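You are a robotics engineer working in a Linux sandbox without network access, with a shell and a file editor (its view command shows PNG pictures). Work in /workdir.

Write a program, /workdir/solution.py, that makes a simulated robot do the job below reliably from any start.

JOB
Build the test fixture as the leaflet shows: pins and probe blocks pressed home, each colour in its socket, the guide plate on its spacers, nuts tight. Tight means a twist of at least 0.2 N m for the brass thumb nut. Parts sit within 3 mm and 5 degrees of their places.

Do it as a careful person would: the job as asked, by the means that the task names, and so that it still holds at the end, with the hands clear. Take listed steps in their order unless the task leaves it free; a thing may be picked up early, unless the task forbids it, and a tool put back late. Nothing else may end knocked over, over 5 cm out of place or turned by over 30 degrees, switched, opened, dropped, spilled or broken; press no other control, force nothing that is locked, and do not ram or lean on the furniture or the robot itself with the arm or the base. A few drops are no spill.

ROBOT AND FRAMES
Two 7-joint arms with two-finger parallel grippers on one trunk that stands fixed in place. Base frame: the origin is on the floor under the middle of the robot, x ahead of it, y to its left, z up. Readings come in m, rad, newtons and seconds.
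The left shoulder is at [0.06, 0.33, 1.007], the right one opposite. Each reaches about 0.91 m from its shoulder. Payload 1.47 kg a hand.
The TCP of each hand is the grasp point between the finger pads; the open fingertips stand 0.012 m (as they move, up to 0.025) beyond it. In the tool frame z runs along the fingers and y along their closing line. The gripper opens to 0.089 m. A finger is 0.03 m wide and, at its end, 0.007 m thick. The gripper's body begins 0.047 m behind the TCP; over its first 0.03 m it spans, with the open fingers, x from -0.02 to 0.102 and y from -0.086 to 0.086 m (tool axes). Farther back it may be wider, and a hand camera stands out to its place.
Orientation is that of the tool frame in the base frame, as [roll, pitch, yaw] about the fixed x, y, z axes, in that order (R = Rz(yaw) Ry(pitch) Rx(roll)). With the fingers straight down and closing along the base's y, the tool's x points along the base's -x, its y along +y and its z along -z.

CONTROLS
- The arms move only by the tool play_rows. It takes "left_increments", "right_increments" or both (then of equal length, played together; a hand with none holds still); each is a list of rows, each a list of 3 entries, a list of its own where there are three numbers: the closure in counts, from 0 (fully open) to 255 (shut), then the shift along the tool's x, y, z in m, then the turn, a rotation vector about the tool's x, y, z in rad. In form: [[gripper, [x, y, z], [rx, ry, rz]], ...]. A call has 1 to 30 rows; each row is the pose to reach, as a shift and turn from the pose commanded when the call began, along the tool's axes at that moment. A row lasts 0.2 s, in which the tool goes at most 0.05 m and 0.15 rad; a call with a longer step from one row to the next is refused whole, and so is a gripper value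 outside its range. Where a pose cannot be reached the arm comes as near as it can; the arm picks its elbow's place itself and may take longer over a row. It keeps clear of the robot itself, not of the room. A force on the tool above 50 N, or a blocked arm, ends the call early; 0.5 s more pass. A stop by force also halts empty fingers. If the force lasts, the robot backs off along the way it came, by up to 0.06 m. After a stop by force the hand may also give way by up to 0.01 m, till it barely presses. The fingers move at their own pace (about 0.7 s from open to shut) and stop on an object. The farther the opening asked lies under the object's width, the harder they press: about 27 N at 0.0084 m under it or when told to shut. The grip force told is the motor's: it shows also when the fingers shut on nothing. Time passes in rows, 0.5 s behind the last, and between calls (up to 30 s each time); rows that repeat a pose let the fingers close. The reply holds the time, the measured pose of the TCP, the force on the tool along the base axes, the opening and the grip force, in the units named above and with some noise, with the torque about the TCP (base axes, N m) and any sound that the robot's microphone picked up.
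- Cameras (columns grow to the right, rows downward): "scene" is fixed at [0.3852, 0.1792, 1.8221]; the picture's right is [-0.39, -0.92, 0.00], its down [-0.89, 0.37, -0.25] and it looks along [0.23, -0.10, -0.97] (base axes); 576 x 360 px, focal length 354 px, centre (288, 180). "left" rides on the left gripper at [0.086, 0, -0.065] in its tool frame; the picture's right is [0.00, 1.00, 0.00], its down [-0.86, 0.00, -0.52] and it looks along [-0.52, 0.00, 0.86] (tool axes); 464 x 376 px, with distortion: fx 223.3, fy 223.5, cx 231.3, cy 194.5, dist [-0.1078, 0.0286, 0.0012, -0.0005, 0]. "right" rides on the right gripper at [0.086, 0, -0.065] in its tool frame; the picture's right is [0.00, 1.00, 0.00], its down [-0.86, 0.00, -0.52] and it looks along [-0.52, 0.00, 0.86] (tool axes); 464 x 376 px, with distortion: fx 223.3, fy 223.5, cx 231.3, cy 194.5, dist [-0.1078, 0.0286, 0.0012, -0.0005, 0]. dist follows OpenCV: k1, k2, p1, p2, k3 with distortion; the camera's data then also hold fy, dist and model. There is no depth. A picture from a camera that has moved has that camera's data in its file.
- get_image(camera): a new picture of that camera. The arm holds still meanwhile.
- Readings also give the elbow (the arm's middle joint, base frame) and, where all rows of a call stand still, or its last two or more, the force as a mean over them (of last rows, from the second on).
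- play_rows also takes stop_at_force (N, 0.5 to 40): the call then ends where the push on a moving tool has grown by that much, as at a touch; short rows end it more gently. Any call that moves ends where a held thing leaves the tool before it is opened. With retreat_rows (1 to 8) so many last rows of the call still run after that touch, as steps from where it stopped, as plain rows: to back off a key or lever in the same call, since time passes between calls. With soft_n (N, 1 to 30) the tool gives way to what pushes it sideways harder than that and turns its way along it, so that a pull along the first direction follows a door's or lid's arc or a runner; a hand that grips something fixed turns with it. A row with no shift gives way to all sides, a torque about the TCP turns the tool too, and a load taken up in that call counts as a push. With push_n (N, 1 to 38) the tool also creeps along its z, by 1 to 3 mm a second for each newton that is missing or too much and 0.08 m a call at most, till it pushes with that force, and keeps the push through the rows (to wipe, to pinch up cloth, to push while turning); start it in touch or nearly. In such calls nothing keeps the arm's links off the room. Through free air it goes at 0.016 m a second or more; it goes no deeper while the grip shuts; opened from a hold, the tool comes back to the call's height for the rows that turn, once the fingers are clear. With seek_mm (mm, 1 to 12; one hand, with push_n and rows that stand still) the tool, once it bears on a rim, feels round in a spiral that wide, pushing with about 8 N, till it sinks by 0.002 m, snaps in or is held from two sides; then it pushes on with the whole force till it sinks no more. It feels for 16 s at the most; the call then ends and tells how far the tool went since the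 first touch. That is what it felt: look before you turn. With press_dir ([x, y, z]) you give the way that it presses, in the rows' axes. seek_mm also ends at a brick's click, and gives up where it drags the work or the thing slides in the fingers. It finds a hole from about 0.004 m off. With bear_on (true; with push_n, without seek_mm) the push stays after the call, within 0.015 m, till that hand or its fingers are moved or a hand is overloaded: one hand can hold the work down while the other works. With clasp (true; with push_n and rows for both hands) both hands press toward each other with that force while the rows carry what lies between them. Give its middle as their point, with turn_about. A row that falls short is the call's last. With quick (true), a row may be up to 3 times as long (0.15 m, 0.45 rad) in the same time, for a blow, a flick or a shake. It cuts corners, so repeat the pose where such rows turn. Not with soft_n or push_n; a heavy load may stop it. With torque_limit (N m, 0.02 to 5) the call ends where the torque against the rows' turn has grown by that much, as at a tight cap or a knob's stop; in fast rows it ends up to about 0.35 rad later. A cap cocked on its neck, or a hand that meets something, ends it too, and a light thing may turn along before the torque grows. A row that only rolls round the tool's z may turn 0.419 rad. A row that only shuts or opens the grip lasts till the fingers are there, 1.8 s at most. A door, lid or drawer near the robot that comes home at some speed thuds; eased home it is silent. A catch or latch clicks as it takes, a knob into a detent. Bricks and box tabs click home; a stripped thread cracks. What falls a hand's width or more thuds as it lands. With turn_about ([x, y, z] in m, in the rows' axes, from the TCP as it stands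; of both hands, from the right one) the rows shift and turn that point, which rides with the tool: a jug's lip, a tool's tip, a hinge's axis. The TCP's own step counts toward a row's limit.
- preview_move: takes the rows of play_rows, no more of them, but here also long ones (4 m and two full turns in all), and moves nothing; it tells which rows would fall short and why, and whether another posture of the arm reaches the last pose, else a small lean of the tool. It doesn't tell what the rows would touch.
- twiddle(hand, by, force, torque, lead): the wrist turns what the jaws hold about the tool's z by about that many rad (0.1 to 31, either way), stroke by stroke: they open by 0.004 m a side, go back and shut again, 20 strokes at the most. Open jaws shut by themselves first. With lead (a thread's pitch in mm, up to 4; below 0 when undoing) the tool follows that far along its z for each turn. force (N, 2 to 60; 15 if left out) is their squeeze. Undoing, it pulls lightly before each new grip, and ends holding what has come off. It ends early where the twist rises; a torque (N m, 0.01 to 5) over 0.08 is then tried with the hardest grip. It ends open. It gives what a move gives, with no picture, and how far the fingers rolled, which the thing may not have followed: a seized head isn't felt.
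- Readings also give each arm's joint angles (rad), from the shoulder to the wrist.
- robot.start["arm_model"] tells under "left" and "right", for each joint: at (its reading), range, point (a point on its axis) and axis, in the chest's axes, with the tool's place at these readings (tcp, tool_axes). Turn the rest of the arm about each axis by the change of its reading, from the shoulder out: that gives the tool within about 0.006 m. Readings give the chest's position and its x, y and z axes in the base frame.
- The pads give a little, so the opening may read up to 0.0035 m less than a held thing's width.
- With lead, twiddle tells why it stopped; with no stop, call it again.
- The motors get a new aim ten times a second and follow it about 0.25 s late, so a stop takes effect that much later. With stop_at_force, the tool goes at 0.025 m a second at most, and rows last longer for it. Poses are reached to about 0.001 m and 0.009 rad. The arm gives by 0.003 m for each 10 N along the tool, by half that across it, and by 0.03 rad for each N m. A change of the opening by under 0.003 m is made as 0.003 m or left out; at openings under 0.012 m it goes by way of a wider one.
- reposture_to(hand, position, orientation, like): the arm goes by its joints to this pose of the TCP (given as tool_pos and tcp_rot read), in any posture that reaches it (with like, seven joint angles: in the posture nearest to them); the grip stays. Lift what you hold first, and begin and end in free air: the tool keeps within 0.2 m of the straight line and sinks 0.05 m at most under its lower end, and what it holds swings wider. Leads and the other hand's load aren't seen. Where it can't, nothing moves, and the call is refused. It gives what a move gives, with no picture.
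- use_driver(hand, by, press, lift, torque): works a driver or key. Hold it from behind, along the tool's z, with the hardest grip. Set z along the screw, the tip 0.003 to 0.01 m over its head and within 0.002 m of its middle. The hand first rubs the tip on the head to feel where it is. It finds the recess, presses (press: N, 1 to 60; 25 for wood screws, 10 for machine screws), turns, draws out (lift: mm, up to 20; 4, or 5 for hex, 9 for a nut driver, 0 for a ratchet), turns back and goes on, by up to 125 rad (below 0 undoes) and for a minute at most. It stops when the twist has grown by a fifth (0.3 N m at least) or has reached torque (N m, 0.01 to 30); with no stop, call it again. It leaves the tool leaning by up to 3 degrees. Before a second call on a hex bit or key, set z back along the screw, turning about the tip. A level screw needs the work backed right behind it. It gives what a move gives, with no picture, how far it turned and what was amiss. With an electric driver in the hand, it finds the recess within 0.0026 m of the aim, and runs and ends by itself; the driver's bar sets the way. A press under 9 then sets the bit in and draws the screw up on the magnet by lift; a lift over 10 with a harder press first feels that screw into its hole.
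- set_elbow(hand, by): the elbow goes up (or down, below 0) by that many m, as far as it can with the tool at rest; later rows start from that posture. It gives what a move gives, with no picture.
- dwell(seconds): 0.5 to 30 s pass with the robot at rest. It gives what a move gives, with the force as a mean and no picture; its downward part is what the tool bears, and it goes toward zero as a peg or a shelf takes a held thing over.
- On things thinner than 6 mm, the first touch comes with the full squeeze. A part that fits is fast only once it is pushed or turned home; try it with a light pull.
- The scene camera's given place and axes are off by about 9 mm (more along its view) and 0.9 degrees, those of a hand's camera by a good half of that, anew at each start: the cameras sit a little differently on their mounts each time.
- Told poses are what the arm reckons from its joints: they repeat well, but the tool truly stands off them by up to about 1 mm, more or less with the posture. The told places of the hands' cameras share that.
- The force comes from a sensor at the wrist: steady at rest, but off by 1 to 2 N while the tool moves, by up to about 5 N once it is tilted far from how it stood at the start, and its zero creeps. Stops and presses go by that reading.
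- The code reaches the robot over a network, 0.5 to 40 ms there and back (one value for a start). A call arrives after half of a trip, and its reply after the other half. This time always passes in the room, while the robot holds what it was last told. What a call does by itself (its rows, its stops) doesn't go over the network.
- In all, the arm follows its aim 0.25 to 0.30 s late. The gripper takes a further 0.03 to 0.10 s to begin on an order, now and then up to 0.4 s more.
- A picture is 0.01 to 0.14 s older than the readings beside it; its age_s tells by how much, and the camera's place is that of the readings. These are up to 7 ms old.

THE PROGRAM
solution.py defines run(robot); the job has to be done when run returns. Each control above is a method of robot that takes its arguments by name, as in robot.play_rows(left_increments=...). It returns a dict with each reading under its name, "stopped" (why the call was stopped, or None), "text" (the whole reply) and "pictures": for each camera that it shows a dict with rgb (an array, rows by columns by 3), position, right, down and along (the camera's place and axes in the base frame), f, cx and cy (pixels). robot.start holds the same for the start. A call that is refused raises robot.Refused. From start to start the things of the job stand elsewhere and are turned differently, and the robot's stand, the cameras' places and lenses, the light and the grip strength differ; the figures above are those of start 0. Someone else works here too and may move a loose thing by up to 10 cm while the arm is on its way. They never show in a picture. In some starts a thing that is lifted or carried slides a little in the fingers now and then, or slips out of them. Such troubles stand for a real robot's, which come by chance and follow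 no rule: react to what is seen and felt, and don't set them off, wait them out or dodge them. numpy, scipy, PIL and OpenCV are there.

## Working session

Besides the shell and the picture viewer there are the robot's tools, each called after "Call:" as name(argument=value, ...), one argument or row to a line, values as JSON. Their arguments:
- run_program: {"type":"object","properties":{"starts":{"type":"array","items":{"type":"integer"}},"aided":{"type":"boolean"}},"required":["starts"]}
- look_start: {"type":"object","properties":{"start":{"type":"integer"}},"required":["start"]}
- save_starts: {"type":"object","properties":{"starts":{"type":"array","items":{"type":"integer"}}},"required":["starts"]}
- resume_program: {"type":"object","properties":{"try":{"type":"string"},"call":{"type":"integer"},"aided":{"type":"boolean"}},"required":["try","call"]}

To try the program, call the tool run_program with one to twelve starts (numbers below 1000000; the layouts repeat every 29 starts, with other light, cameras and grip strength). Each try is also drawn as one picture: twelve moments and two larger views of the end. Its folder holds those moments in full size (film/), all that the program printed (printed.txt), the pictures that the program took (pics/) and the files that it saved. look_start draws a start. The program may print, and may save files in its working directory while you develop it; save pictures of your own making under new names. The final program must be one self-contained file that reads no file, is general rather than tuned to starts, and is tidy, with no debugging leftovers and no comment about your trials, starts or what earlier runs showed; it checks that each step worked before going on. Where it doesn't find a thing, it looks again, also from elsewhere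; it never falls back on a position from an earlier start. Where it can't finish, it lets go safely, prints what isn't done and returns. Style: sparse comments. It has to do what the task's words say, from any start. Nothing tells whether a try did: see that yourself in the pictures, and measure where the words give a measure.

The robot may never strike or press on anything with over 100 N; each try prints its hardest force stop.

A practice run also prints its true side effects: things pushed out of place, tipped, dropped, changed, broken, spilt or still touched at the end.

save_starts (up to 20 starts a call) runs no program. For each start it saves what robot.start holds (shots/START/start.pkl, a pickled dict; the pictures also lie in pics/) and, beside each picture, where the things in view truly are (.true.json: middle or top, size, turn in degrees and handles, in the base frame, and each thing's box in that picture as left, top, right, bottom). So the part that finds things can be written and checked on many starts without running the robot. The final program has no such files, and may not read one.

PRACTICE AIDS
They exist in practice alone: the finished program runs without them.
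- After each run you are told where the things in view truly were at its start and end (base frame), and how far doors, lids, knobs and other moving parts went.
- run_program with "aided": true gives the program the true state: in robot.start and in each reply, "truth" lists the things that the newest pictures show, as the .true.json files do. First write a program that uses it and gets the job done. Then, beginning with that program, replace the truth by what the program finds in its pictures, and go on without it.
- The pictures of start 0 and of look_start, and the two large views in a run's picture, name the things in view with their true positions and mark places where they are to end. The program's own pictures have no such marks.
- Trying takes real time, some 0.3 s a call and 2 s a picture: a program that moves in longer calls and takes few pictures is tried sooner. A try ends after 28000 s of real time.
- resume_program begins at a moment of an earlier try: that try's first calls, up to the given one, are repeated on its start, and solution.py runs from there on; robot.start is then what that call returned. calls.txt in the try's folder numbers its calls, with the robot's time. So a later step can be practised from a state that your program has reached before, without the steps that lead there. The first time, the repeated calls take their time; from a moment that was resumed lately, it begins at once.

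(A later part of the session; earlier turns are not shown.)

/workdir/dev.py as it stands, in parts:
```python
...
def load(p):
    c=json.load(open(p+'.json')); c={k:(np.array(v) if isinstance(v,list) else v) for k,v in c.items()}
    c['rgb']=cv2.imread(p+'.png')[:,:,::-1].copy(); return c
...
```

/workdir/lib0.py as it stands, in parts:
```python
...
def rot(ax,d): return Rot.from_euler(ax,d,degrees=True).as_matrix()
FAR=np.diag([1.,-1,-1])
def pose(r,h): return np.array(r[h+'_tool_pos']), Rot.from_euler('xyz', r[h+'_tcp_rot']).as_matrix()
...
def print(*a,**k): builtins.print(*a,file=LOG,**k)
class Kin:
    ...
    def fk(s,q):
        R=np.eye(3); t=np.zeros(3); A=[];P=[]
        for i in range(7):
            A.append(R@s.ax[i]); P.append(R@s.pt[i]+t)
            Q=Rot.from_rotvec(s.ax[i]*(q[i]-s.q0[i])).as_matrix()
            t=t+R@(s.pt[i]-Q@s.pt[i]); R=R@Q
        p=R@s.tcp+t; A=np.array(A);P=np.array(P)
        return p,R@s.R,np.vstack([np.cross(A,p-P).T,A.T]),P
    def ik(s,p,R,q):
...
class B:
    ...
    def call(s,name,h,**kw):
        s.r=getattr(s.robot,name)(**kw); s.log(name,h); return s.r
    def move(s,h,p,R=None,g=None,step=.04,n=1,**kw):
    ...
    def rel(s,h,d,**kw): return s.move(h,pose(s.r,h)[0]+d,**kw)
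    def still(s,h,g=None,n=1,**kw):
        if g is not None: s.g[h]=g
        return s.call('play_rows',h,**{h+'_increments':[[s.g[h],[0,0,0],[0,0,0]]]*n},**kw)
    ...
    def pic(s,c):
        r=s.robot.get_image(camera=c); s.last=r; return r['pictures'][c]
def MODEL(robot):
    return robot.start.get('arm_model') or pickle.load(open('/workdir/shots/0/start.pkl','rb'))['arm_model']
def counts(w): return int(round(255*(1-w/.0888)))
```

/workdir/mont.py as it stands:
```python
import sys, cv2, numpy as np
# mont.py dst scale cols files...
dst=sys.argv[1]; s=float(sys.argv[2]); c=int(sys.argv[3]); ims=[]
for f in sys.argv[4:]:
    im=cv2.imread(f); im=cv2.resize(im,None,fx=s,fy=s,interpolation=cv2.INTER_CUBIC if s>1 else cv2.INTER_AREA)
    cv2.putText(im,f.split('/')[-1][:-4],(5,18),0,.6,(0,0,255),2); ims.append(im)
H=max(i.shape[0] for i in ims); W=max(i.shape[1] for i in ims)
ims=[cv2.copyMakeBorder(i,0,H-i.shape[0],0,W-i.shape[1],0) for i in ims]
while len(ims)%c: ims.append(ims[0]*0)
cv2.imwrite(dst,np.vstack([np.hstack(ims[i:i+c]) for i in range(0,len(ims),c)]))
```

```bash
cd /workdir; R=$(ls -d runs/*|tail -1); cut -c1-230 $R/log.txt;  python3 mont.py v/a.png 0.8 5 $(ls $R/pics/*right.png | tail -n +2)
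```

```text
play_ t=1.2 r p=[0.3601, -0.1526, 1.1051] F=[0.2, -0.1, -0.3] op=0.0295  
repos t=5.2 r p=[0.4684, -0.1109, 0.9086] F=[-0.8, -0.5, 0.0] op=0.0295  
  like [0.4 0.3 0.  1.8 0.1 1.4 0.4] 0.0 got  [ 0.4  0.3 -0.   1.8  0.2  1.4  0.4]
play_ t=6.3 r p=[0.4682, -0.1113, 0.8194] F=[-0.6, -0.5, -0.1] op=0.0295  
play_ t=7.2 r p=[0.4681, -0.1112, 0.7919] F=[-1.1, -0.7, -0.4] op=0.0295  
play_ t=8.4 r p=[0.4685, -0.1113, 0.7864] F=[-0.8, -0.3, 0.7] op=0.0295 stopped in row 1 (right hand): the force on the tool changed by as much as was a 
play_ t=9.1 r p=[0.4684, -0.1112, 0.7874] F=[-0.6, 0.2, -0.1] op=0.0295  
play_ t=10.4 r p=[0.4684, -0.1111, 0.7875] F=[-0.7, 0.3, -0.4] op=0.0139  
off [-1.99118172e-04 -4.06465876e-05  2.40164730e-02]
play_ t=12.0 r p=[0.4686, -0.1109, 0.948] F=[-0.3, -0.4, -0.6] op=0.0139  
   >> lifted [([0.465, -0.111, 0.926], 87.0, 90, [0.918, 0.934])]
```

View /workdir/v/a.png

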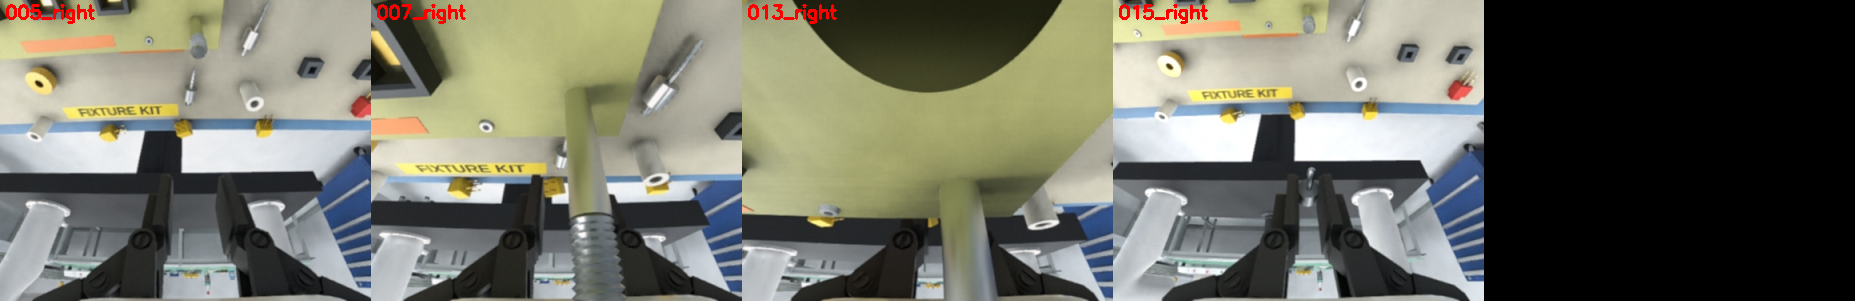

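```bash
cd /workdir; cat > t3.py <<'E'
from lib0 import *
import builtins
d=pickle.load(open('shots/10/start.pkl','rb'))
k=Kin(d['arm_model']['right'],np.array(d['chest position']))
Z=np.array([0,0,1.])
def dirv(a): return np.array([np.cos(np.radians(a)),np.sin(np.radians(a)),0])
def frame(x,z): return np.c_[x,np.cross(z,x),z]
def path(q0,q1):
    P=np.array([k.fk(q0+(q1-q0)*t)[0] for t in np.linspace(0,1,30)]); a,b=P[0],P[-1]; u=(b-a)/np.linalg.norm(b-a)
    return 'dev %.3f sink %.3f'%(np.linalg.norm(np.cross(P-a,u),axis=1).max(), min(a[2],b[2])-P[:,2].min())
builtins.print(path(np.array([0.293,-0.215,0.026,2.171,0.007,1.187,0.312]),np.array([0.06,0.54,0,2.26,1.82,2.06,-2.76])))
q0=k.ik(np.array([.4686,-.1109,.948]),frame(dirv(-1)*.94-Z*.342,-Z*.94-dirv(-1)*.342),[.4,.3,0,1.8,.1,1.4,.4])[0]
a=np.radians(20); ca,sa=np.cos(a),np.sin(a)
for az in (70,45,25):
  dd=dirv(az); R2=frame(Z*ca+dd*sa,dd*ca-Z*sa); p=np.array([.575,-.0935,.9])-R2[:,2]*.024
  for s in ((0,1.5,0),(1,1,-1),(-1,1,1),(0,-.5,0),(-1,-1,1),(1,-1,-1)):
    q,e=k.ik(p,R2,[.2,0,0,1.8,*s]); builtins.print(az,q.round(2),round(e,4),path(q0,q))
builtins.print(d['left_tool_pos'])
E
python3 t3.py
```

```text
dev 0.138 sink 0.068
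70 [ 0.08  0.26 -0.    2.25  1.7   1.04 -2.46] 0.0 dev 0.064 sink 0.000
70 [ 0.08  0.26 -0.    2.25  1.7   1.04 -2.46] 0.0 dev 0.064 sink 0.000
70 [-0.08  0.7  -0.    1.96 -1.5  -1.14  0.52] 0.0 dev 0.097 sink 0.009
70 [-0.08  0.7  -0.    1.96 -1.5  -1.14  0.52] 0.0 dev 0.097 sink 0.009
70 [-0.08  0.7  -0.    1.96 -1.5  -1.14  0.52] 0.0 dev 0.097 sink 0.009
70 [-0.08  0.7  -0.    1.96 -1.5  -1.14  0.52] 0.0 dev 0.097 sink 0.009
45 [ 0.28  0.1  -0.    2.43  2.38  0.72 -2.71] 0.0 dev 0.126 sink 0.000
45 [ 0.28  0.1   0.    2.43  2.38  0.72 -2.71] 0.0 dev 0.126 sink 0.000
45 [ 1.99 -1.13 -1.74  2.25 -3.05  0.21  1.82] 0.0 dev 0.396 sink 0.000
45 [ 0.09  0.48 -0.    2.46 -0.75 -1.07  0.14] 0.0 dev 0.064 sink 0.054
45 [ 0.09  0.48 -0.    2.46 -0.75 -1.07  0.14] 0.0 dev 0.064 sink 0.054
45 [ 0.09  0.48 -0.    2.46 -0.75 -1.07  0.14] 0.0 dev 0.064 sink 0.054
25 [ 0.42  0.43 -0.    2.6  -0.01 -1.1   0.  ] 0.0 dev 0.041 sink 0.063
25 [ 0.47  0.07 -0.04  2.44  3.05  0.59 -3.13] 0.0731 dev 0.182 sink 0.000
25 [ 0.38  0.07  0.05  2.44 -3.05  0.59 -3.14] 0.0988 dev 0.185 sink 0.000
25 [ 0.42  0.43  0.    2.6  -0.01 -1.1   0.  ] 0.0 dev 0.041 sink 0.063
25 [ 0.42  0.43  0.    2.6  -0.01 -1.1   0.  ] 0.0 dev 0.041 sink 0.063
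25 [ 0.42  0.43  0.    2.6  -0.01 -1.1   0.  ] 0.0 dev 0.041 sink 0.063
[0.3555, 0.1646, 1.1087]
```

```bash
cd /workdir; cp solution.py exp1.py; cat > solution.py <<'E'
import sys; sys.path.insert(0,'/workdir')
from lib0 import *
Z=np.array([0,0,1.])
def dirv(a): return np.array([np.cos(np.radians(a)),np.sin(np.radians(a)),0])
def frame(x,z): return np.c_[x,np.cross(z,x),z]
def run(robot):
    b=B(robot); h='right'; b.g[h]=255; k=b.k[h]
    a=np.radians(20); ca,sa=np.cos(a),np.sin(a)
    p0,R0=pose(b.r,h); q0=list(b.r['right_joint angles'])
    def go(p,R,q):
        t=time.time()
        try:
            t0=b.r['t']; b.r=robot.reposture_to(hand=h,position=list(p),orientation=list(Rot.from_matrix(R).as_euler('xyz')),**({} if q is None else dict(like=list(q))))
            print('  ok',np.round(b.r['right_joint angles'],2),round(b.r['t']-t0,1),round(time.time()-t,1),b.r['stopped']); return True
        except robot.Refused as e: print('  refused',e,round(time.time()-t,1)); return False
    for rnd in range(2):
      for az,z in ((70,.9),(25,.9),(70,.97),(25,.97)):
        dd=dirv(az); R2=frame(Z*ca+dd*sa,dd*ca-Z*sa); p=np.array([.575,-.0935,z])-R2[:,2]*.024
        for s in ((1,1,-1),(-1,-1,1)):
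            q,e=k.ik(p,R2,[.2,0,0,1.8,*s]); print(rnd,az,z,q.round(2),round(e,3),end='')
            if go(p,R2,q): print(' '*40,end=''); go(p0,R0,q0)
      if rnd==0: b.go('left',[.3,.45,1.05],FAR)
      if rnd==1: break
E
```

```text
(no output)
```

Call:
resume_program(
  try="runs/008_start10",
  call=13,
)

```text
start 10: the program ran to its end; ended at 87 s after 27 calls; force stops 0; side effects: fx pin0 is still touched; picture: runs/009_start10/film.png
truly, at the start (base frame, m): green guide plate middle [0.65, 0.236, 0.784], turned -90.0 degrees; white spacer middle [0.509, 0.122, 0.774], turned 78.0 degrees; white spacer middle [0.42, 0.091, 0.774], turned 27.0 degrees; white spacer middle [0.425, 0.302, 0.774], turned -135.0 degrees; white spacer middle [0.462, -0.176, 0.774], turned -148.0 degrees; blue probe block middle [0.734, -0.273, 0.767], turned 172.0 degrees; red probe block middle [0.584, -0.401, 0.761], turned -25.0 degrees; blue probe block middle [0.634, -0.37, 0.767], turned 128.0 degrees; yellow probe block middle [0.405, -0.214, 0.761], turned -178.0 degrees; blue probe block middle [0.73, -0.135, 0.767], turned -3.0 degrees; red probe block middle [0.716, -0.335, 0.767], turned -74.0 degrees; red probe block middle [0.452, -0.33, 0.767], turned 175.0 degrees; yellow probe block middle [0.394, 0.0, 0.759], turned -164.0 degrees; yellow probe block middle [0.405, -0.1, 0.763], turned -154.0 degrees; tooling pin middle [0.465, -0.111, 0.765], turned 81.0 degrees; tooling pin middle [0.523, -0.166, 0.765], turned 74.0 degrees
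truly, at the end (base frame, m): green guide plate middle [0.65, 0.236, 0.784], turned -90.0 degrees; white spacer middle [0.509, 0.122, 0.774], turned 78.0 degrees; white spacer middle [0.42, 0.091, 0.774], turned 27.0 degrees; white spacer middle [0.425, 0.302, 0.774], turned -135.0 degrees; white spacer middle [0.462, -0.176, 0.774], turned -148.0 degrees; blue probe block middle [0.734, -0.273, 0.767], turned 174.0 degrees; red probe block middle [0.584, -0.401, 0.761], turned -25.0 degrees; blue probe block middle [0.634, -0.37, 0.767], turned 128.0 degrees; yellow probe block middle [0.405, -0.214, 0.761], turned -178.0 degrees; blue probe block middle [0.73, -0.135, 0.767], turned -3.0 degrees; red probe block middle [0.716, -0.335, 0.767], turned -74.0 degrees; red probe block middle [0.452, -0.33, 0.767], turned 175.0 degrees; yellow probe block middle [0.394, 0.0, 0.759], turned -164.0 degrees; yellow probe block middle [0.405, -0.1, 0.763], turned -155.0 degrees; tooling pin middle [0.465, -0.112, 0.925], turned 164.0 degrees; tooling pin middle [0.523, -0.166, 0.765], turned 74.0 degrees
```

```bash
cd /workdir; R=$(ls -d runs/*|tail -1); cut -c1-230 $R/log.txt
```

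```text
0 70 0.9 [ 0.08  0.26 -0.    2.25  1.7   1.04 -2.46] 0.0  ok [ 0.09  0.26 -0.01  2.25  1.7   1.04 -2.46] 4.2 3.8 None
                                          ok [ 0.48  0.25 -0.06  1.75  0.16  1.46  0.39] 4.1 4.0 None
0 70 0.9 [-0.08  0.7  -0.    1.96 -1.5  -1.14  0.52] 0.0  refused it found no way there; nothing moved 0.6
0 25 0.9 [ 0.47  0.07 -0.04  2.44  3.05  0.59 -3.13] 0.073  ok [-1.17 -0.86  1.68  2.48  2.87  0.72 -2.09] 5.3 4.6 None
                                          ok [0.39 0.25 0.03 1.76 0.14 1.46 0.4 ] 5.1 4.9 None
0 25 0.9 [ 0.43  0.43  0.    2.6  -0.01 -1.1   0.  ] 0.0  ok [ 0.43  0.42 -0.    2.6  -0.01 -1.1  -0.  ] 3.7 3.6 None
                                          ok [0.4  0.25 0.01 1.76 0.14 1.46 0.4 ] 3.8 3.6 None
0 70 0.97 [ 0.09  0.1  -0.    2.24  1.61  1.02 -2.28] 0.0  ok [ 0.09  0.1  -0.01  2.24  1.6   1.02 -2.27] 3.9 4.1 None
                                          ok [ 0.44  0.25 -0.02  1.75  0.15  1.46  0.39] 3.9 3.6 None
0 70 0.97 [-0.08  0.55 -0.    1.93 -1.59 -1.13  0.72] 0.0  refused it found no way there; nothing moved 1.0
0 25 0.97 [ 0.35 -0.08  0.08  2.37  3.05  0.38 -3.12] 0.065  refused it found no way there; nothing moved 0.5
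0 25 0.97 [ 0.42  0.16  0.    2.64 -0.01 -0.88  0.01] 0.0  ok [ 0.42  0.16  0.    2.64 -0.02 -0.87  0.  ] 4.1 3.6 None
                                          refused it found no way there; nothing moved 0.5
repos t=53.2 l p=[0.3003, 0.4504, 1.0497] F=[-0.1, 0.0, -0.6] op=0.0888  
  like [-0.5 -0.7 -0.   2.4 -0.   1.5 -0.5] 0.0 got  [-0.5 -0.7  0.   2.4  0.   1.5 -0.5]
1 70 0.9 [ 0.08  0.26 -0.    2.25  1.7   1.04 -2.46] 0.0  refused it found no way there; nothing moved 1.0
1 70 0.9 [-0.08  0.7  -0.    1.96 -1.5  -1.14  0.52] 0.0  ok [-0.09  0.7   0.01  1.95 -1.51 -1.14  0.52] 2.5 2.2 None
                                          refused it found no way there; nothing moved 0.5
1 25 0.9 [ 0.47  0.07 -0.04  2.44  3.05  0.59 -3.13] 0.073  refused it found no way there; nothing moved 0.7
1 25 0.9 [ 0.43  0.43  0.    2.6  -0.01 -1.1   0.  ] 0.0  ok [ 0.44  0.43 -0.01  2.6  -0.01 -1.1   0.01] 2.5 2.1 None
                                          ok [0.4  0.26 0.01 1.75 0.15 1.46 0.39] 3.6 3.5 None
1 70 0.97 [ 0.09  0.1  -0.    2.24  1.61  1.02 -2.28] 0.0  ok [ 0.1   0.1  -0.01  2.24  1.61  1.02 -2.28] 3.9 4.9 None
                                          ok [ 0.45  0.25 -0.04  1.75  0.15  1.46  0.38] 3.9 4.1 None
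1 70 0.97 [-0.08  0.55 -0.    1.93 -1.59 -1.13  0.72] 0.0  refused it found no way there; nothing moved 1.1
1 25 0.97 [ 0.35 -0.08  0.08  2.37  3.05  0.38 -3.12] 0.065  ok [-1.02 -0.83  1.45  2.46  2.63  0.62 -1.94] 4.7 4.7 None
                                          ok [0.42 0.25 0.   1.75 0.15 1.46 0.4 ] 5.2 5.6 None
1 25 0.97 [ 0.42  0.16  0.    2.64 -0.01 -0.88  0.01] 0.0  ok [ 0.4   0.16  0.02  2.64 -0.02 -0.87 -0.  ] 3.7 4.3 None
                                          ok [ 0.42  0.26 -0.01  1.75  0.15  1.46  0.39] 3.9 3.8 None
```

```bash
cd /workdir
cat > motion.py <<'E'
import numpy as np
from scipy.spatial.transform import Rotation as Rot

UP = np.array([0.0, 0.0, 1.0])


def unit(v):
    return v / np.maximum(np.linalg.norm(v, axis=-1, keepdims=True), 1e-12)


def heading(a):
    a = np.asarray(a, float)
    return np.stack([np.cos(a), np.sin(a), 0 * a], -1)


def axes(x, z):
    return np.stack([x, np.cross(z, x), z], -1)


def turn(v):
    return Rot.from_rotvec(v).as_matrix()


def wrap(a):
    return (a + np.pi) % (2 * np.pi) - np.pi


class Arm:
    def __init__(self, name, model, chest):
        self.name = name
        self.side = 1 if name == 'left' else -1
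        pts, ax = np.array(model['point']), np.array(model['axis'])
        self.shoulder = pts[0] + chest
        self.upper = np.linalg.norm(pts[3] - pts[0])
        self.fore = np.linalg.norm(pts[4] - pts[3])
        self.kink = np.arccos(abs(unit(pts[4] - pts[3]) @ ax[4]))
        hand = np.array(model['tcp']) - pts[4]
        self.length = hand @ model['tool_axes'][2]
        self.offset = np.sqrt(hand @ hand - self.length ** 2)
        self.grip = 0

    def posture(self, p, z):
        """Elbow-up posture: spare reach, bend of the wrist, and the tool's x with the last joint centred."""
        flange = p - self.length * z - self.shoulder
        fore = unit(flange * [1, 1, 0])
        for _ in range(6):
            out = unit(fore - np.sum(fore * z, -1, keepdims=True) * z)
            w = flange - self.offset * out
            d = np.linalg.norm(w, axis=-1)
            cos = (d ** 2 + self.fore ** 2 - self.upper ** 2) / (2 * d * self.fore)
            pitch = np.arcsin(w[..., 2] / d) - np.arccos(np.clip(cos, -1, 1)) - self.kink
            fore = unit(w * [1, 1, 0]) * np.cos(pitch)[..., None] + UP * np.sin(pitch)[..., None]
        return self.upper + self.fore - d, np.arccos(np.clip(np.sum(fore * z, -1), -1, 1)), out

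    def spin(self, p, R):
        out = self.posture(p, R[..., 2])[2]
        return np.arctan2(np.sum(np.cross(out, R[..., 0]) * R[..., 2], -1), np.sum(out * R[..., 0], -1))
E
cat > t4.py <<'E'
from motion import *
import pickle
import lib0
d=pickle.load(open('shots/10/start.pkl','rb')); ch=np.array(d['chest position'])
for h in ('left','right'):
    a=Arm(h,d['arm_model'][h],ch); k=lib0.Kin(d['arm_model'][h],ch)
    print(a.upper,a.fore,a.kink,a.length,a.offset)
    for q in ([.08,.26,0,2.25,1.7,1.04,-2.46],[.28,.1,0,2.43,2.38,.72,-2.71],[.4,.3,0,1.8,.1,1.4,.4],[.4,1.,0,.7,.1,1.,2.4]):
        p,R,_,_=k.fk(np.array(q)); s,b,o=a.posture(p,R[:,2]); print(h,q,round(s,3),round(b,2),round(a.spin(p,R),2))
E
python3 t4.py
```

```text
0.29768792383971504 0.3512151050282433 0.2228156473435639 0.24680154999999998 0.07602088474621627
left [0.08, 0.26, 0, 2.25, 1.7, 1.04, -2.46] 0.256 1.04 2.46
left [0.28, 0.1, 0, 2.43, 2.38, 0.72, -2.71] 0.304 0.72 2.71
left [0.4, 0.3, 0, 1.8, 0.1, 1.4, 0.4] 0.151 1.4 -0.4
left [0.4, 1.0, 0, 0.7, 0.1, 1.0, 2.4] 0.007 1.0 -2.4
0.29771190772288564 0.35114404451734615 0.22247240169071347 0.24687944 0.07600606624004692
right [0.08, 0.26, 0, 2.25, 1.7, 1.04, -2.46] 0.256 1.04 -2.46
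right [0.28, 0.1, 0, 2.43, 2.38, 0.72, -2.71] 0.304 0.72 -2.71
right [0.4, 0.3, 0, 1.8, 0.1, 1.4, 0.4] 0.151 1.4 0.4
right [0.4, 1.0, 0, 0.7, 0.1, 1.0, 2.4] 0.007 1.0 2.4
```

```bash
cd /workdir; cat >> lib0.py <<'E'
from motion import Arm, unit, heading, axes, turn, wrap, UP
def travel(b,h,p,R,top,g=None):
    a=Arm(h,MODEL(b.robot)[h],np.array(b.r['chest position']))
    if g is not None: b.g[h]=g
    p0,R0=pose(b.r,h); q7=-a.side*b.r[h+'_joint angles'][6]
    s0=q7+wrap(a.spin(p0,R0)-q7); s1=a.spin(p,R)
    A=np.r_[p0[:2],max(top,p0[2])]; Bp=np.r_[p[:2],max(top,p[2])]
    t=np.linspace(0,1,200)[:,None]; P=A+(Bp-A)*t; z=unit(R0[:,2]*(1-t)+R[:,2]*t); o=a.posture(P,z)[2]; s=s0+(s1-s0)*t
    Rs=axes(o*np.cos(s)+np.cross(z,o)*np.sin(s),z)
    P=np.vstack([p0+(A-p0)*t,P,Bp+(p-Bp)*t]); Rs=np.vstack([Rs[:1].repeat(200,0),Rs,Rs[-1:].repeat(200,0)])
    c=np.r_[0,np.cumsum(np.maximum(np.linalg.norm(np.diff(P,axis=0),axis=1)/.044,Rot.from_matrix(Rs[:-1].transpose(0,2,1)@Rs[1:]).magnitude()/.135))]
    n=int(c[-1])+1; idx=np.minimum(np.searchsorted(c,np.linspace(0,c[-1],n+1)[1:]-1e-9),len(P)-1)
    for part in np.array_split(idx,(n+29)//30):
        p0,R0=pose(b.r,h)
        b.call('play_rows',h,**{h+'_increments':[[b.g[h],list(R0.T@(P[i]-p0)),list(Rot.from_matrix(R0.T@Rs[i]).as_rotvec())] for i in part]})
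    print('   err',np.round(pose(b.r,h)[0]-p,4),'q',np.round(b.r[h+'_joint angles'],1),'spin',round(s1,1))
E
python3 - <<'E'
s=open('exp1.py').read()
a=s.index("    c,yaw=near(b,'tool'"); e=s.index("    d=dirv(70)")
s=s[:a]+"    b.g[h]=255; off=np.array([-.0002,0,.024])\n"+s[e:]
s=s.replace("b.go(h,tgt+Z*.08-R2@off,R2)","travel(b,h,tgt+Z*.05-R2@off,R2,.92)").replace("b.go(h,p+Z*.14,R); b.pic(h); b.move(h,p+Z*.05)","travel(b,h,p+Z*.05,R,.92)")
s=s.replace("d=dirv(25)","d=dirv(80)").replace("F+[-.064,0,.0195]","F+[.018,-.088,.0195]").replace("b.go(h,tgt+Z*.07-R2@off,R2)","travel(b,h,tgt+Z*.03-R2@off,R2,.92)").replace("rot('z',25)","rot('z',-10)").replace("b.go(h,tgt+Z*.08,R3)","travel(b,h,tgt+Z*.07,R3,.9)")
open('solution.py','w').write(s)
E
```

```text
(no output)
```

Call:
resume_program(
  try="runs/008_start10",
  call=13,
  aided=true,
)

```text
start 10: the program ran to its end; ended at 72 s after 49 calls; force stops 0; side effects: none; picture: runs/010_start10/film.png
truly, at the start (base frame, m): green guide plate middle [0.65, 0.236, 0.784], turned -90.0 degrees; white spacer middle [0.509, 0.122, 0.774], turned 78.0 degrees; white spacer middle [0.42, 0.091, 0.774], turned 27.0 degrees; white spacer middle [0.425, 0.302, 0.774], turned -135.0 degrees; white spacer middle [0.462, -0.176, 0.774], turned -148.0 degrees; blue probe block middle [0.734, -0.273, 0.767], turned 172.0 degrees; red probe block middle [0.584, -0.401, 0.761], turned -25.0 degrees; blue probe block middle [0.634, -0.37, 0.767], turned 128.0 degrees; yellow probe block middle [0.405, -0.214, 0.761], turned -178.0 degrees; blue probe block middle [0.73, -0.135, 0.767], turned -3.0 degrees; red probe block middle [0.716, -0.335, 0.767], turned -74.0 degrees; red probe block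 middle [0.452, -0.33, 0.767], turned 175.0 degrees; yellow probe block middle [0.394, 0.0, 0.759], turned -164.0 degrees; yellow probe block middle [0.405, -0.1, 0.763], turned -154.0 degrees; tooling pin middle [0.465, -0.111, 0.765], turned 81.0 degrees; tooling pin middle [0.523, -0.166, 0.765], turned 74.0 degrees
truly, at the end (base frame, m): green guide plate middle [0.65, 0.236, 0.784], turned -90.0 degrees; white spacer middle [0.509, 0.122, 0.774], turned 78.0 degrees; white spacer middle [0.42, 0.091, 0.774], turned 27.0 degrees; white spacer middle [0.425, 0.302, 0.774], turned -135.0 degrees; white spacer middle [0.462, -0.176, 0.774], turned -148.0 degrees; blue probe block middle [0.734, -0.273, 0.767], turned 172.0 degrees; red probe block middle [0.584, -0.401, 0.761], turned -25.0 degrees; blue probe block middle [0.634, -0.37, 0.767], turned 128.0 degrees; yellow probe block middle [0.405, -0.214, 0.761], turned -178.0 degrees; blue probe block middle [0.73, -0.135, 0.767], turned -3.0 degrees; red probe block middle [0.716, -0.335, 0.767], turned -74.0 degrees; red probe block middle [0.635, -0.02, 0.824], turned -90.0 degrees; yellow probe block middle [0.394, 0.0, 0.759], turned -164.0 degrees; yellow probe block middle [0.405, -0.1, 0.763], turned -155.0 degrees; tooling pin middle [0.574, -0.091, 0.829], turned -116.0 degrees; tooling pin middle [0.523, -0.166, 0.765], turned 74.0 degrees
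```

```bash
cd /workdir; R=$(ls -d runs/*|tail -1); cut -c1-200 $R/log.txt;  python3 mont.py v/a.png 0.8 5 $(ls $R/pics/*right.png | tail -n 20)
```

```text
play_ t=16.1 r p=[0.567, -0.1141, 0.8794] F=[-0.6, 1.4, -1.7] op=0.0139  
   err [-0.0003  0.0005  0.    ] q [ 0.1  0.3  0.   2.2  1.7  1.  -2.6] spin -2.5
   >> over [([0.575, -0.093, 0.876], -117.0, 4, [0.852, 0.899])]
play_ t=16.9 r p=[0.5678, -0.1147, 0.8452] F=[-0.5, 1.8, -2.0] op=0.0139  
   >> near [([0.576, -0.094, 0.842], -120.0, 1, [0.819, 0.865])]
play_ t=28.3 r p=[0.5669, -0.1118, 0.8232] F=[-1.9, 1.8, 0.4] op=0.0139 stopped in row 3 (right hand): it sank and bears again, or is held from two side {'the right tool went since the first touch': [
   >> seek [([0.575, -0.091, 0.829], -117.0, 2, [0.806, 0.852])]
play_ t=29.9 r p=[0.5671, -0.1123, 0.8224] F=[-17.5, -10.0, 32.7] op=0.0139  
   >> push [([0.575, -0.091, 0.829], -116.0, 4, [0.805, 0.852])]
play_ t=31.6 r p=[0.5693, -0.1137, 0.823] F=[3.1, 1.2, -1.2] op=0.0252  
play_ t=32.6 r p=[0.5681, -0.1063, 0.8863] F=[-0.6, 2.0, -1.9] op=0.0259  
   >> released [([0.573, -0.091, 0.829], -116.0, 4, [0.805, 0.852])]
[ 0.452 -0.33   0.767] 175.0
play_ t=37.2 r p=[0.4605, -0.3308, 0.8386] F=[-0.3, -0.9, 0.1] op=0.0319  
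   err [ 0.0002 -0.0001  0.0006] q [ 0.1  0.2 -0.1  2.1  0.1  1.1  0. ] spin 0.1
play_ t=38.1 r p=[0.4604, -0.3301, 0.7919] F=[-0.3, -0.3, -0.6] op=0.0319  
play_ t=39.3 r p=[0.4603, -0.3305, 0.7864] F=[-0.7, 0.2, 0.1] op=0.0319 stopped in row 1 (right hand): the force on the tool changed by as much as was a 
play_ t=40.0 r p=[0.4601, -0.3305, 0.7886] F=[0.0, -0.4, -0.3] op=0.0319  
play_ t=41.1 r p=[0.46, -0.3305, 0.7886] F=[-0.2, -0.3, -0.3] op=0.018  
off [-0.00014225  0.00019915  0.02303801]
play_ t=42.6 r p=[0.4595, -0.331, 0.9183] F=[-0.4, -0.1, -0.4] op=0.018  
   >> lifted [([0.451, -0.331, 0.897], -126.0, 90, [0.888, 0.906])]
play_ t=47.0 r p=[0.6104, -0.1323, 0.862] F=[-0.5, 1.6, -1.9] op=0.018  
   err [0.0013 0.0004 0.0005] q [-0.2  0.6  0.2  1.9  1.4  1.1 -2.6] spin -2.5
   >> over [([0.614, -0.111, 0.854], -98.0, 7, [0.833, 0.874])]
play_ t=47.8 r p=[0.6086, -0.1333, 0.8375] F=[-1.0, 1.7, -1.9] op=0.018  
play_ t=48.9 r p=[0.6083, -0.133, 0.8316] F=[-1.3, 1.1, -0.9] op=0.018 stopped in row 1 (right hand): the force on the tool changed by as much as was a 
   >> down [([0.612, -0.112, 0.824], -100.0, 1, [0.804, 0.843])]
play_ t=49.8 r p=[0.6082, -0.133, 0.8316] F=[-1.0, 1.0, -1.5] op=0.0281  
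   >> open [([0.613, -0.112, 0.824], -100.0, 0, [0.804, 0.843])]
play_ t=50.8 r p=[0.608, -0.1329, 0.9012] F=[-0.7, 1.4, -1.7] op=0.0281  
   >> released [([0.613, -0.112, 0.824], -100.0, 0, [0.804, 0.843])]
play_ t=54.5 r p=[0.6136, -0.1121, 0.8947] F=[0.7, 0.5, -0.5] op=0.0281  
   err [ 0.0006 -0.0006  0.0012] q [ 0.6  0.5 -0.2  1.6  0.1  1.1  0.5] spin 0.6
   >> above [([0.613, -0.112, 0.824], -100.0, 0, [0.804, 0.843])]
play_ t=55.5 r p=[0.6128, -0.1112, 0.8402] F=[0.1, -0.3, 0.2] op=0.0281  
play_ t=56.5 r p=[0.6126, -0.1113, 0.8399] F=[0.1, -0.1, -0.3] op=0.018  
   >> regrasp [([0.612, -0.112, 0.824], -99.0, 0, [0.804, 0.844])]
play_ t=57.4 r p=[0.6124, -0.1115, 0.8794] F=[0.2, 0.1, -1.0] op=0.018  
play_ t=58.5 r p=[0.6349, -0.0226, 0.8797] F=[0.2, 0.1, -0.5] op=0.018  
play_ t=59.4 r p=[0.6351, -0.0231, 0.8512] F=[-0.2, 0.5, -1.0] op=0.018  
   >> near [([0.635, -0.024, 0.835], -89.0, 0, [0.816, 0.855])]
play_ t=67.3 r p=[0.6347, -0.0198, 0.84] F=[1.0, -0.2, 1.0] op=0.018 stopped in row 3 (right hand): it sank and bears again, or is held from two side {'the right tool went since the first touch': [-0.
   >> seek [([0.634, -0.02, 0.824], -90.0, 0, [0.805, 0.844])]
play_ t=68.9 r p=[0.6361, -0.0197, 0.8366] F=[-12.2, -7.4, 29.6] op=0.018  
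   >> push [([0.635, -0.02, 0.824], -90.0, 1, [0.805, 0.844])]
play_ t=70.7 r p=[0.6361, -0.0198, 0.8365] F=[0.5, 0.1, -0.7] op=0.0281  
play_ t=71.7 r p=[0.635, -0.0197, 0.8958] F=[0.2, -0.1, -0.5] op=0.0281  
   >> released [([0.635, -0.02, 0.824], -90.0, 1, [0.805, 0.844]), ([0.574, -0.091, 0.829], -116.0, 4, [0.805, 0.852])]
```

View /workdir/v/a.png

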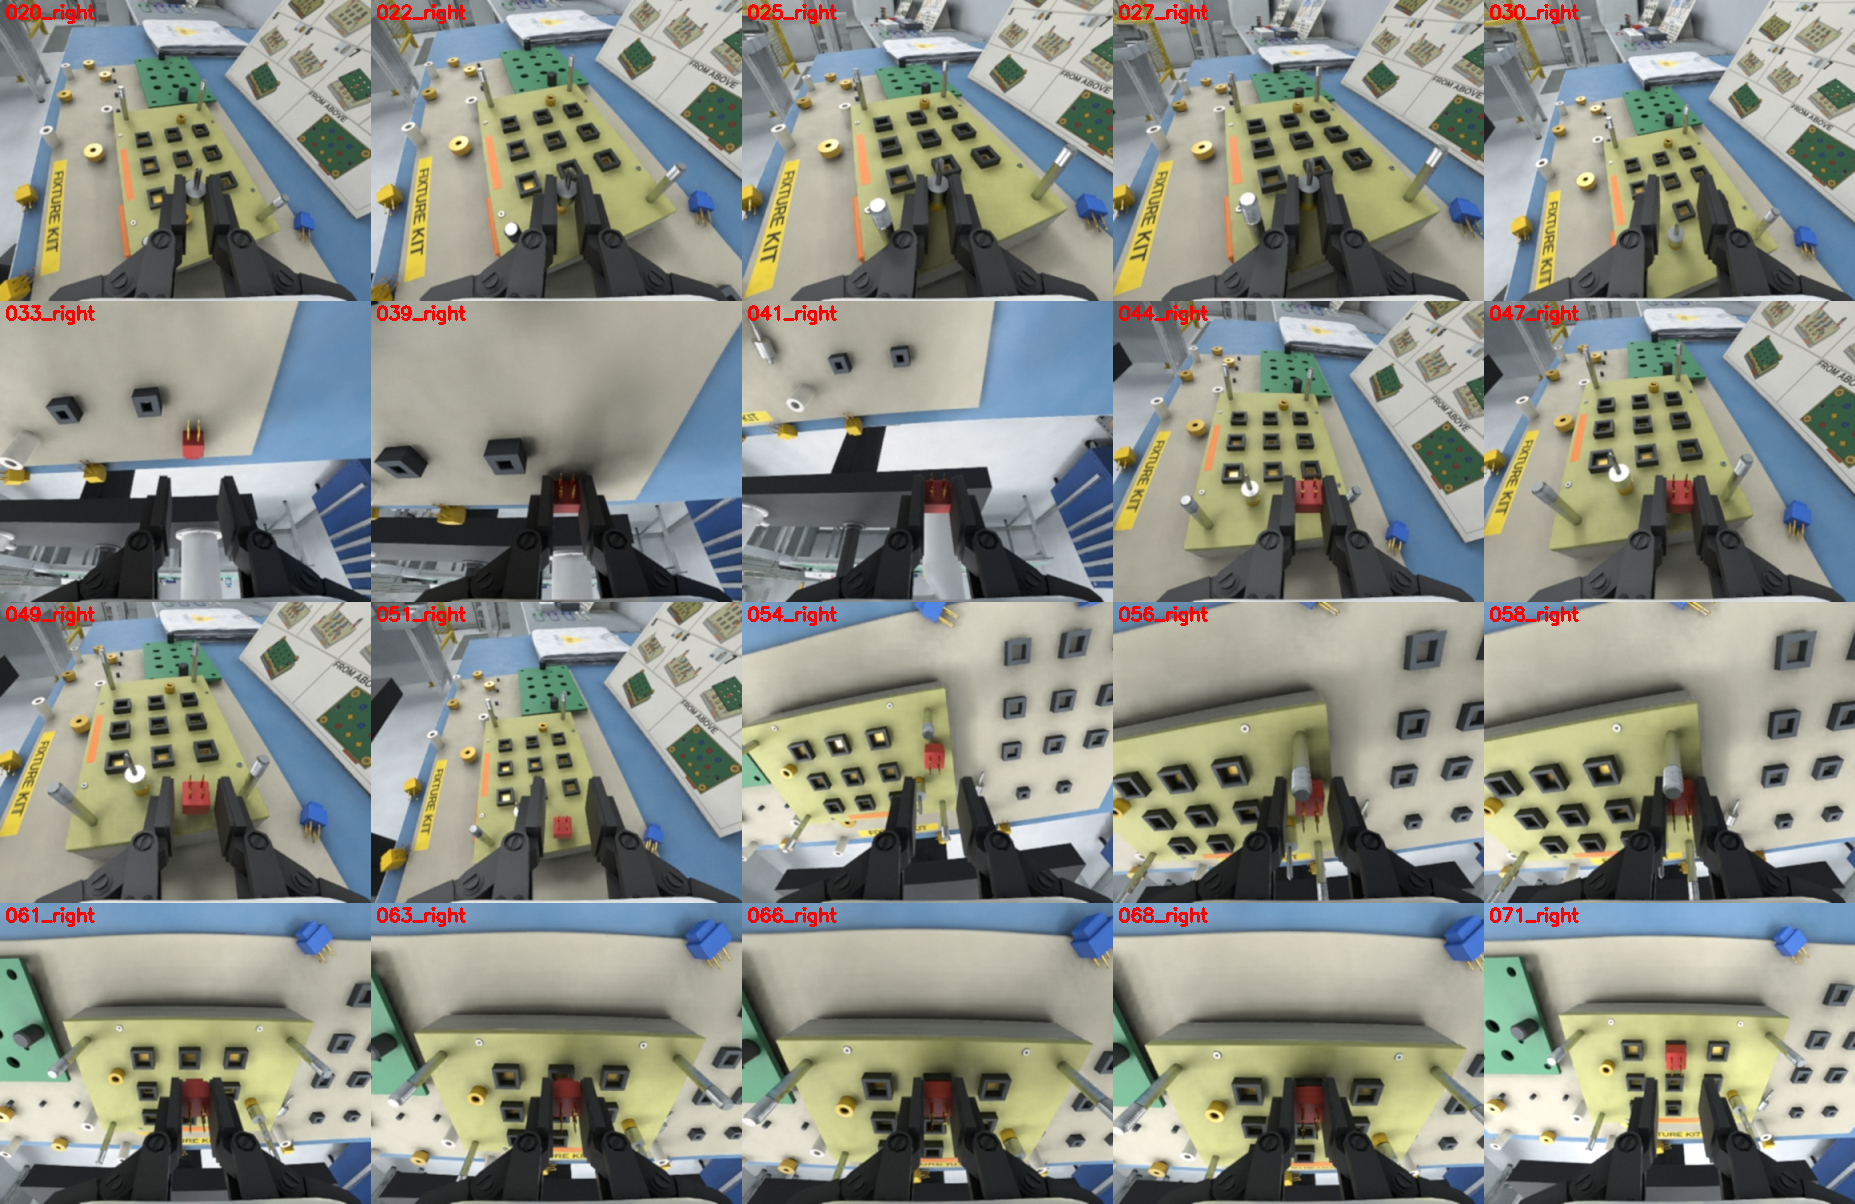

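```bash
cd /workdir
sed -n 14,20p runs/010_start10/calls.txt
cat > exp2.py <<'E'
import sys; sys.path.insert(0,'/workdir')
from lib0 import *
Z=np.array([0,0,1.])
def dirv(a): return np.array([np.cos(np.radians(a)),np.sin(np.radians(a)),0])
def frame(x,z): return np.c_[x,np.cross(z,x),z]
def tr(b,tag,h='right',name=''):
    b.pic(h)
    print('   >>',tag,[(t['centre'],t['yaw'],t['tilt']) for t in b.last['truth'] if t['centre'][2]>.79 and t['name'].startswith(name)])
def near(b,name,p):
    t=min([t for t in b.last['truth'] if t['name'].startswith(name)],key=lambda t:np.linalg.norm(np.array(t['centre'][:2])-p[:2])); return np.array(t['centre']),t['yaw']
def inc(b,h,d,n=1,**kw):
    R=pose(b.r,h)[1]; b.call('play_rows',h,**{h+'_increments':[[b.g[h],list(R.T@np.array(d)),[0,0,0]]]*n},**kw)
def profile(b,h,name):
    for i in range(22):
        inc(b,h,-Z*(.002 if i<4 else .001))
        if b.r[h+'_contact_force'][2]>5: break
    for k in range(5):
        inc(b,h,Z*(.0035+.0012*k)); print('   pull'); tr(b,'pull',h,name)
        if b.r[h+'_contact_force'][2]<-4.5: inc(b,h,-Z*.001); break
        inc(b,h,-Z*(.0047+.0012*k))
    tr(b,'end',h,name)
F=np.array([.595,-.021,.804])
E
cat > solution.py <<'E'
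import sys; sys.path.insert(0,'/workdir')
from exp2 import *
def run(robot):
    b=B(robot); h='right'; b.g[h]=255
    a=np.radians(20); ca,sa=np.cos(a),np.sin(a)
    b.pic(h); c,_=near(b,'tool',F)
    inc(b,h,np.r_[(F+[-.02,-.07,0]-c)[:2],0]); tr(b,'near')
    profile(b,h,'tool')
    b.still(h,counts(.026)); b.rel(h,Z*.06); tr(b,'released')
    b.pic('scene'); c,yaw=near(b,'red',np.array([.45,-.32])); u=dirv(yaw+180)
    R=frame(u*ca-Z*sa,-Z*ca-u*sa); b.g[h]=counts(.032)
    p=c-R@np.array([0,0,.0245])-Z*.002
    travel(b,h,p+Z*.005,R,.9); b.move(h,p); b.still(h,255)
    off=R.T@(c-pose(b.r,h)[0])
    d=dirv(80); R2=frame(Z*ca+d*sa,d*ca-Z*sa); tgt=F+[.018,-.088,.0195]
    travel(b,h,tgt+Z*.006-R2@off,R2,.92); b.rel(h,-Z*.012,stop_at_force=3)
    b.still(h,counts(.028)); R3=rot('z',-10)@FAR
    travel(b,h,tgt+Z*.07,R3,.9); tr(b,'above',name='red')
    tgt,_=near(b,'red',tgt)
    b.move(h,tgt+Z*(.0245-.008),R3); b.still(h,255)
    off=R3.T@(tgt-pose(b.r,h)[0])
    tgt=F+[.04,0,.0195]
    travel(b,h,tgt+Z*.012-FAR@off,FAR,.88); tr(b,'near',name='red'); c,_=near(b,'red',F)
    inc(b,h,np.r_[(tgt-c)[:2],0]); profile(b,h,'red')
    b.still(h,counts(.028))
    travel(b,h,np.array([.35,-.4,1.0]),FAR,.95)
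    h='left'; b.g[h]=counts(.032)
    travel(b,h,np.array([.509,.122,.85]),FAR,.95); b.pic(h)
    c,_=near(b,'white',np.array([.509,.122])); b.move(h,c+Z*.021); b.still(h,255); b.pic(h)
    off=c-pose(b.r,h)[0]; tgt=F+[-.057,.092,.016]
    travel(b,h,tgt+Z*.056-off,FAR,.92); tr(b,'near',h,'white')
    b.rel(h,-Z*.06,stop_at_force=5); tr(b,'down',h,'white'); b.still(h,counts(.028))
    travel(b,h,np.array([.49,.26,.85]),FAR,.95); b.pic(h)
E
```

```text
14 12.0 s get_image
15 16.1 s play_rows
16 16.1 s get_image
17 16.9 s play_rows
18 16.9 s get_image
19 28.3 s play_rows
20 28.3 s get_image
```

Call:
resume_program(
  try="runs/010_start10",
  call=17,
  aided=true,
)

```text
start 10: the program ran to its end; ended at 88 s after 79 calls; force stops 0; side effects: none; picture: runs/011_start10/film.png
truly, at the start (base frame, m): green guide plate middle [0.65, 0.236, 0.784], turned -90.0 degrees; white spacer middle [0.509, 0.122, 0.774], turned 78.0 degrees; white spacer middle [0.42, 0.091, 0.774], turned 27.0 degrees; white spacer middle [0.425, 0.302, 0.774], turned -135.0 degrees; white spacer middle [0.462, -0.176, 0.774], turned -148.0 degrees; blue probe block middle [0.734, -0.273, 0.767], turned 172.0 degrees; red probe block middle [0.584, -0.401, 0.761], turned -25.0 degrees; blue probe block middle [0.634, -0.37, 0.767], turned 128.0 degrees; yellow probe block middle [0.405, -0.214, 0.761], turned -178.0 degrees; blue probe block middle [0.73, -0.135, 0.767], turned -3.0 degrees; red probe block middle [0.716, -0.335, 0.767], turned -74.0 degrees; red probe block middle [0.452, -0.33, 0.767], turned 175.0 degrees; yellow probe block middle [0.394, 0.0, 0.759], turned -164.0 degrees; yellow probe block middle [0.405, -0.1, 0.763], turned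 -154.0 degrees; tooling pin middle [0.465, -0.111, 0.765], turned 81.0 degrees; tooling pin middle [0.523, -0.166, 0.765], turned 74.0 degrees
truly, at the end (base frame, m): green guide plate middle [0.65, 0.236, 0.784], turned -90.0 degrees; white spacer middle [0.538, 0.073, 0.82], turned 55.0 degrees; white spacer middle [0.42, 0.091, 0.774], turned 27.0 degrees; white spacer middle [0.425, 0.302, 0.774], turned -135.0 degrees; white spacer middle [0.462, -0.176, 0.774], turned -148.0 degrees; blue probe block middle [0.734, -0.273, 0.767], turned 172.0 degrees; red probe block middle [0.584, -0.401, 0.761], turned -25.0 degrees; blue probe block middle [0.634, -0.37, 0.767], turned 128.0 degrees; yellow probe block middle [0.405, -0.214, 0.761], turned -178.0 degrees; blue probe block middle [0.73, -0.135, 0.767], turned -3.0 degrees; red probe block middle [0.716, -0.335, 0.767], turned -74.0 degrees; red probe block middle [0.637, -0.02, 0.829], turned -90.0 degrees; yellow probe block middle [0.394, 0.0, 0.759], turned -164.0 degrees; yellow probe block middle [0.405, -0.1, 0.763], turned -155.0 degrees; tooling pin middle [0.523, -0.166, 0.765], turned 74.0 degrees; brass thumb nut middle [0.468, 0.345, 0.766], turned 149.0 degrees
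```

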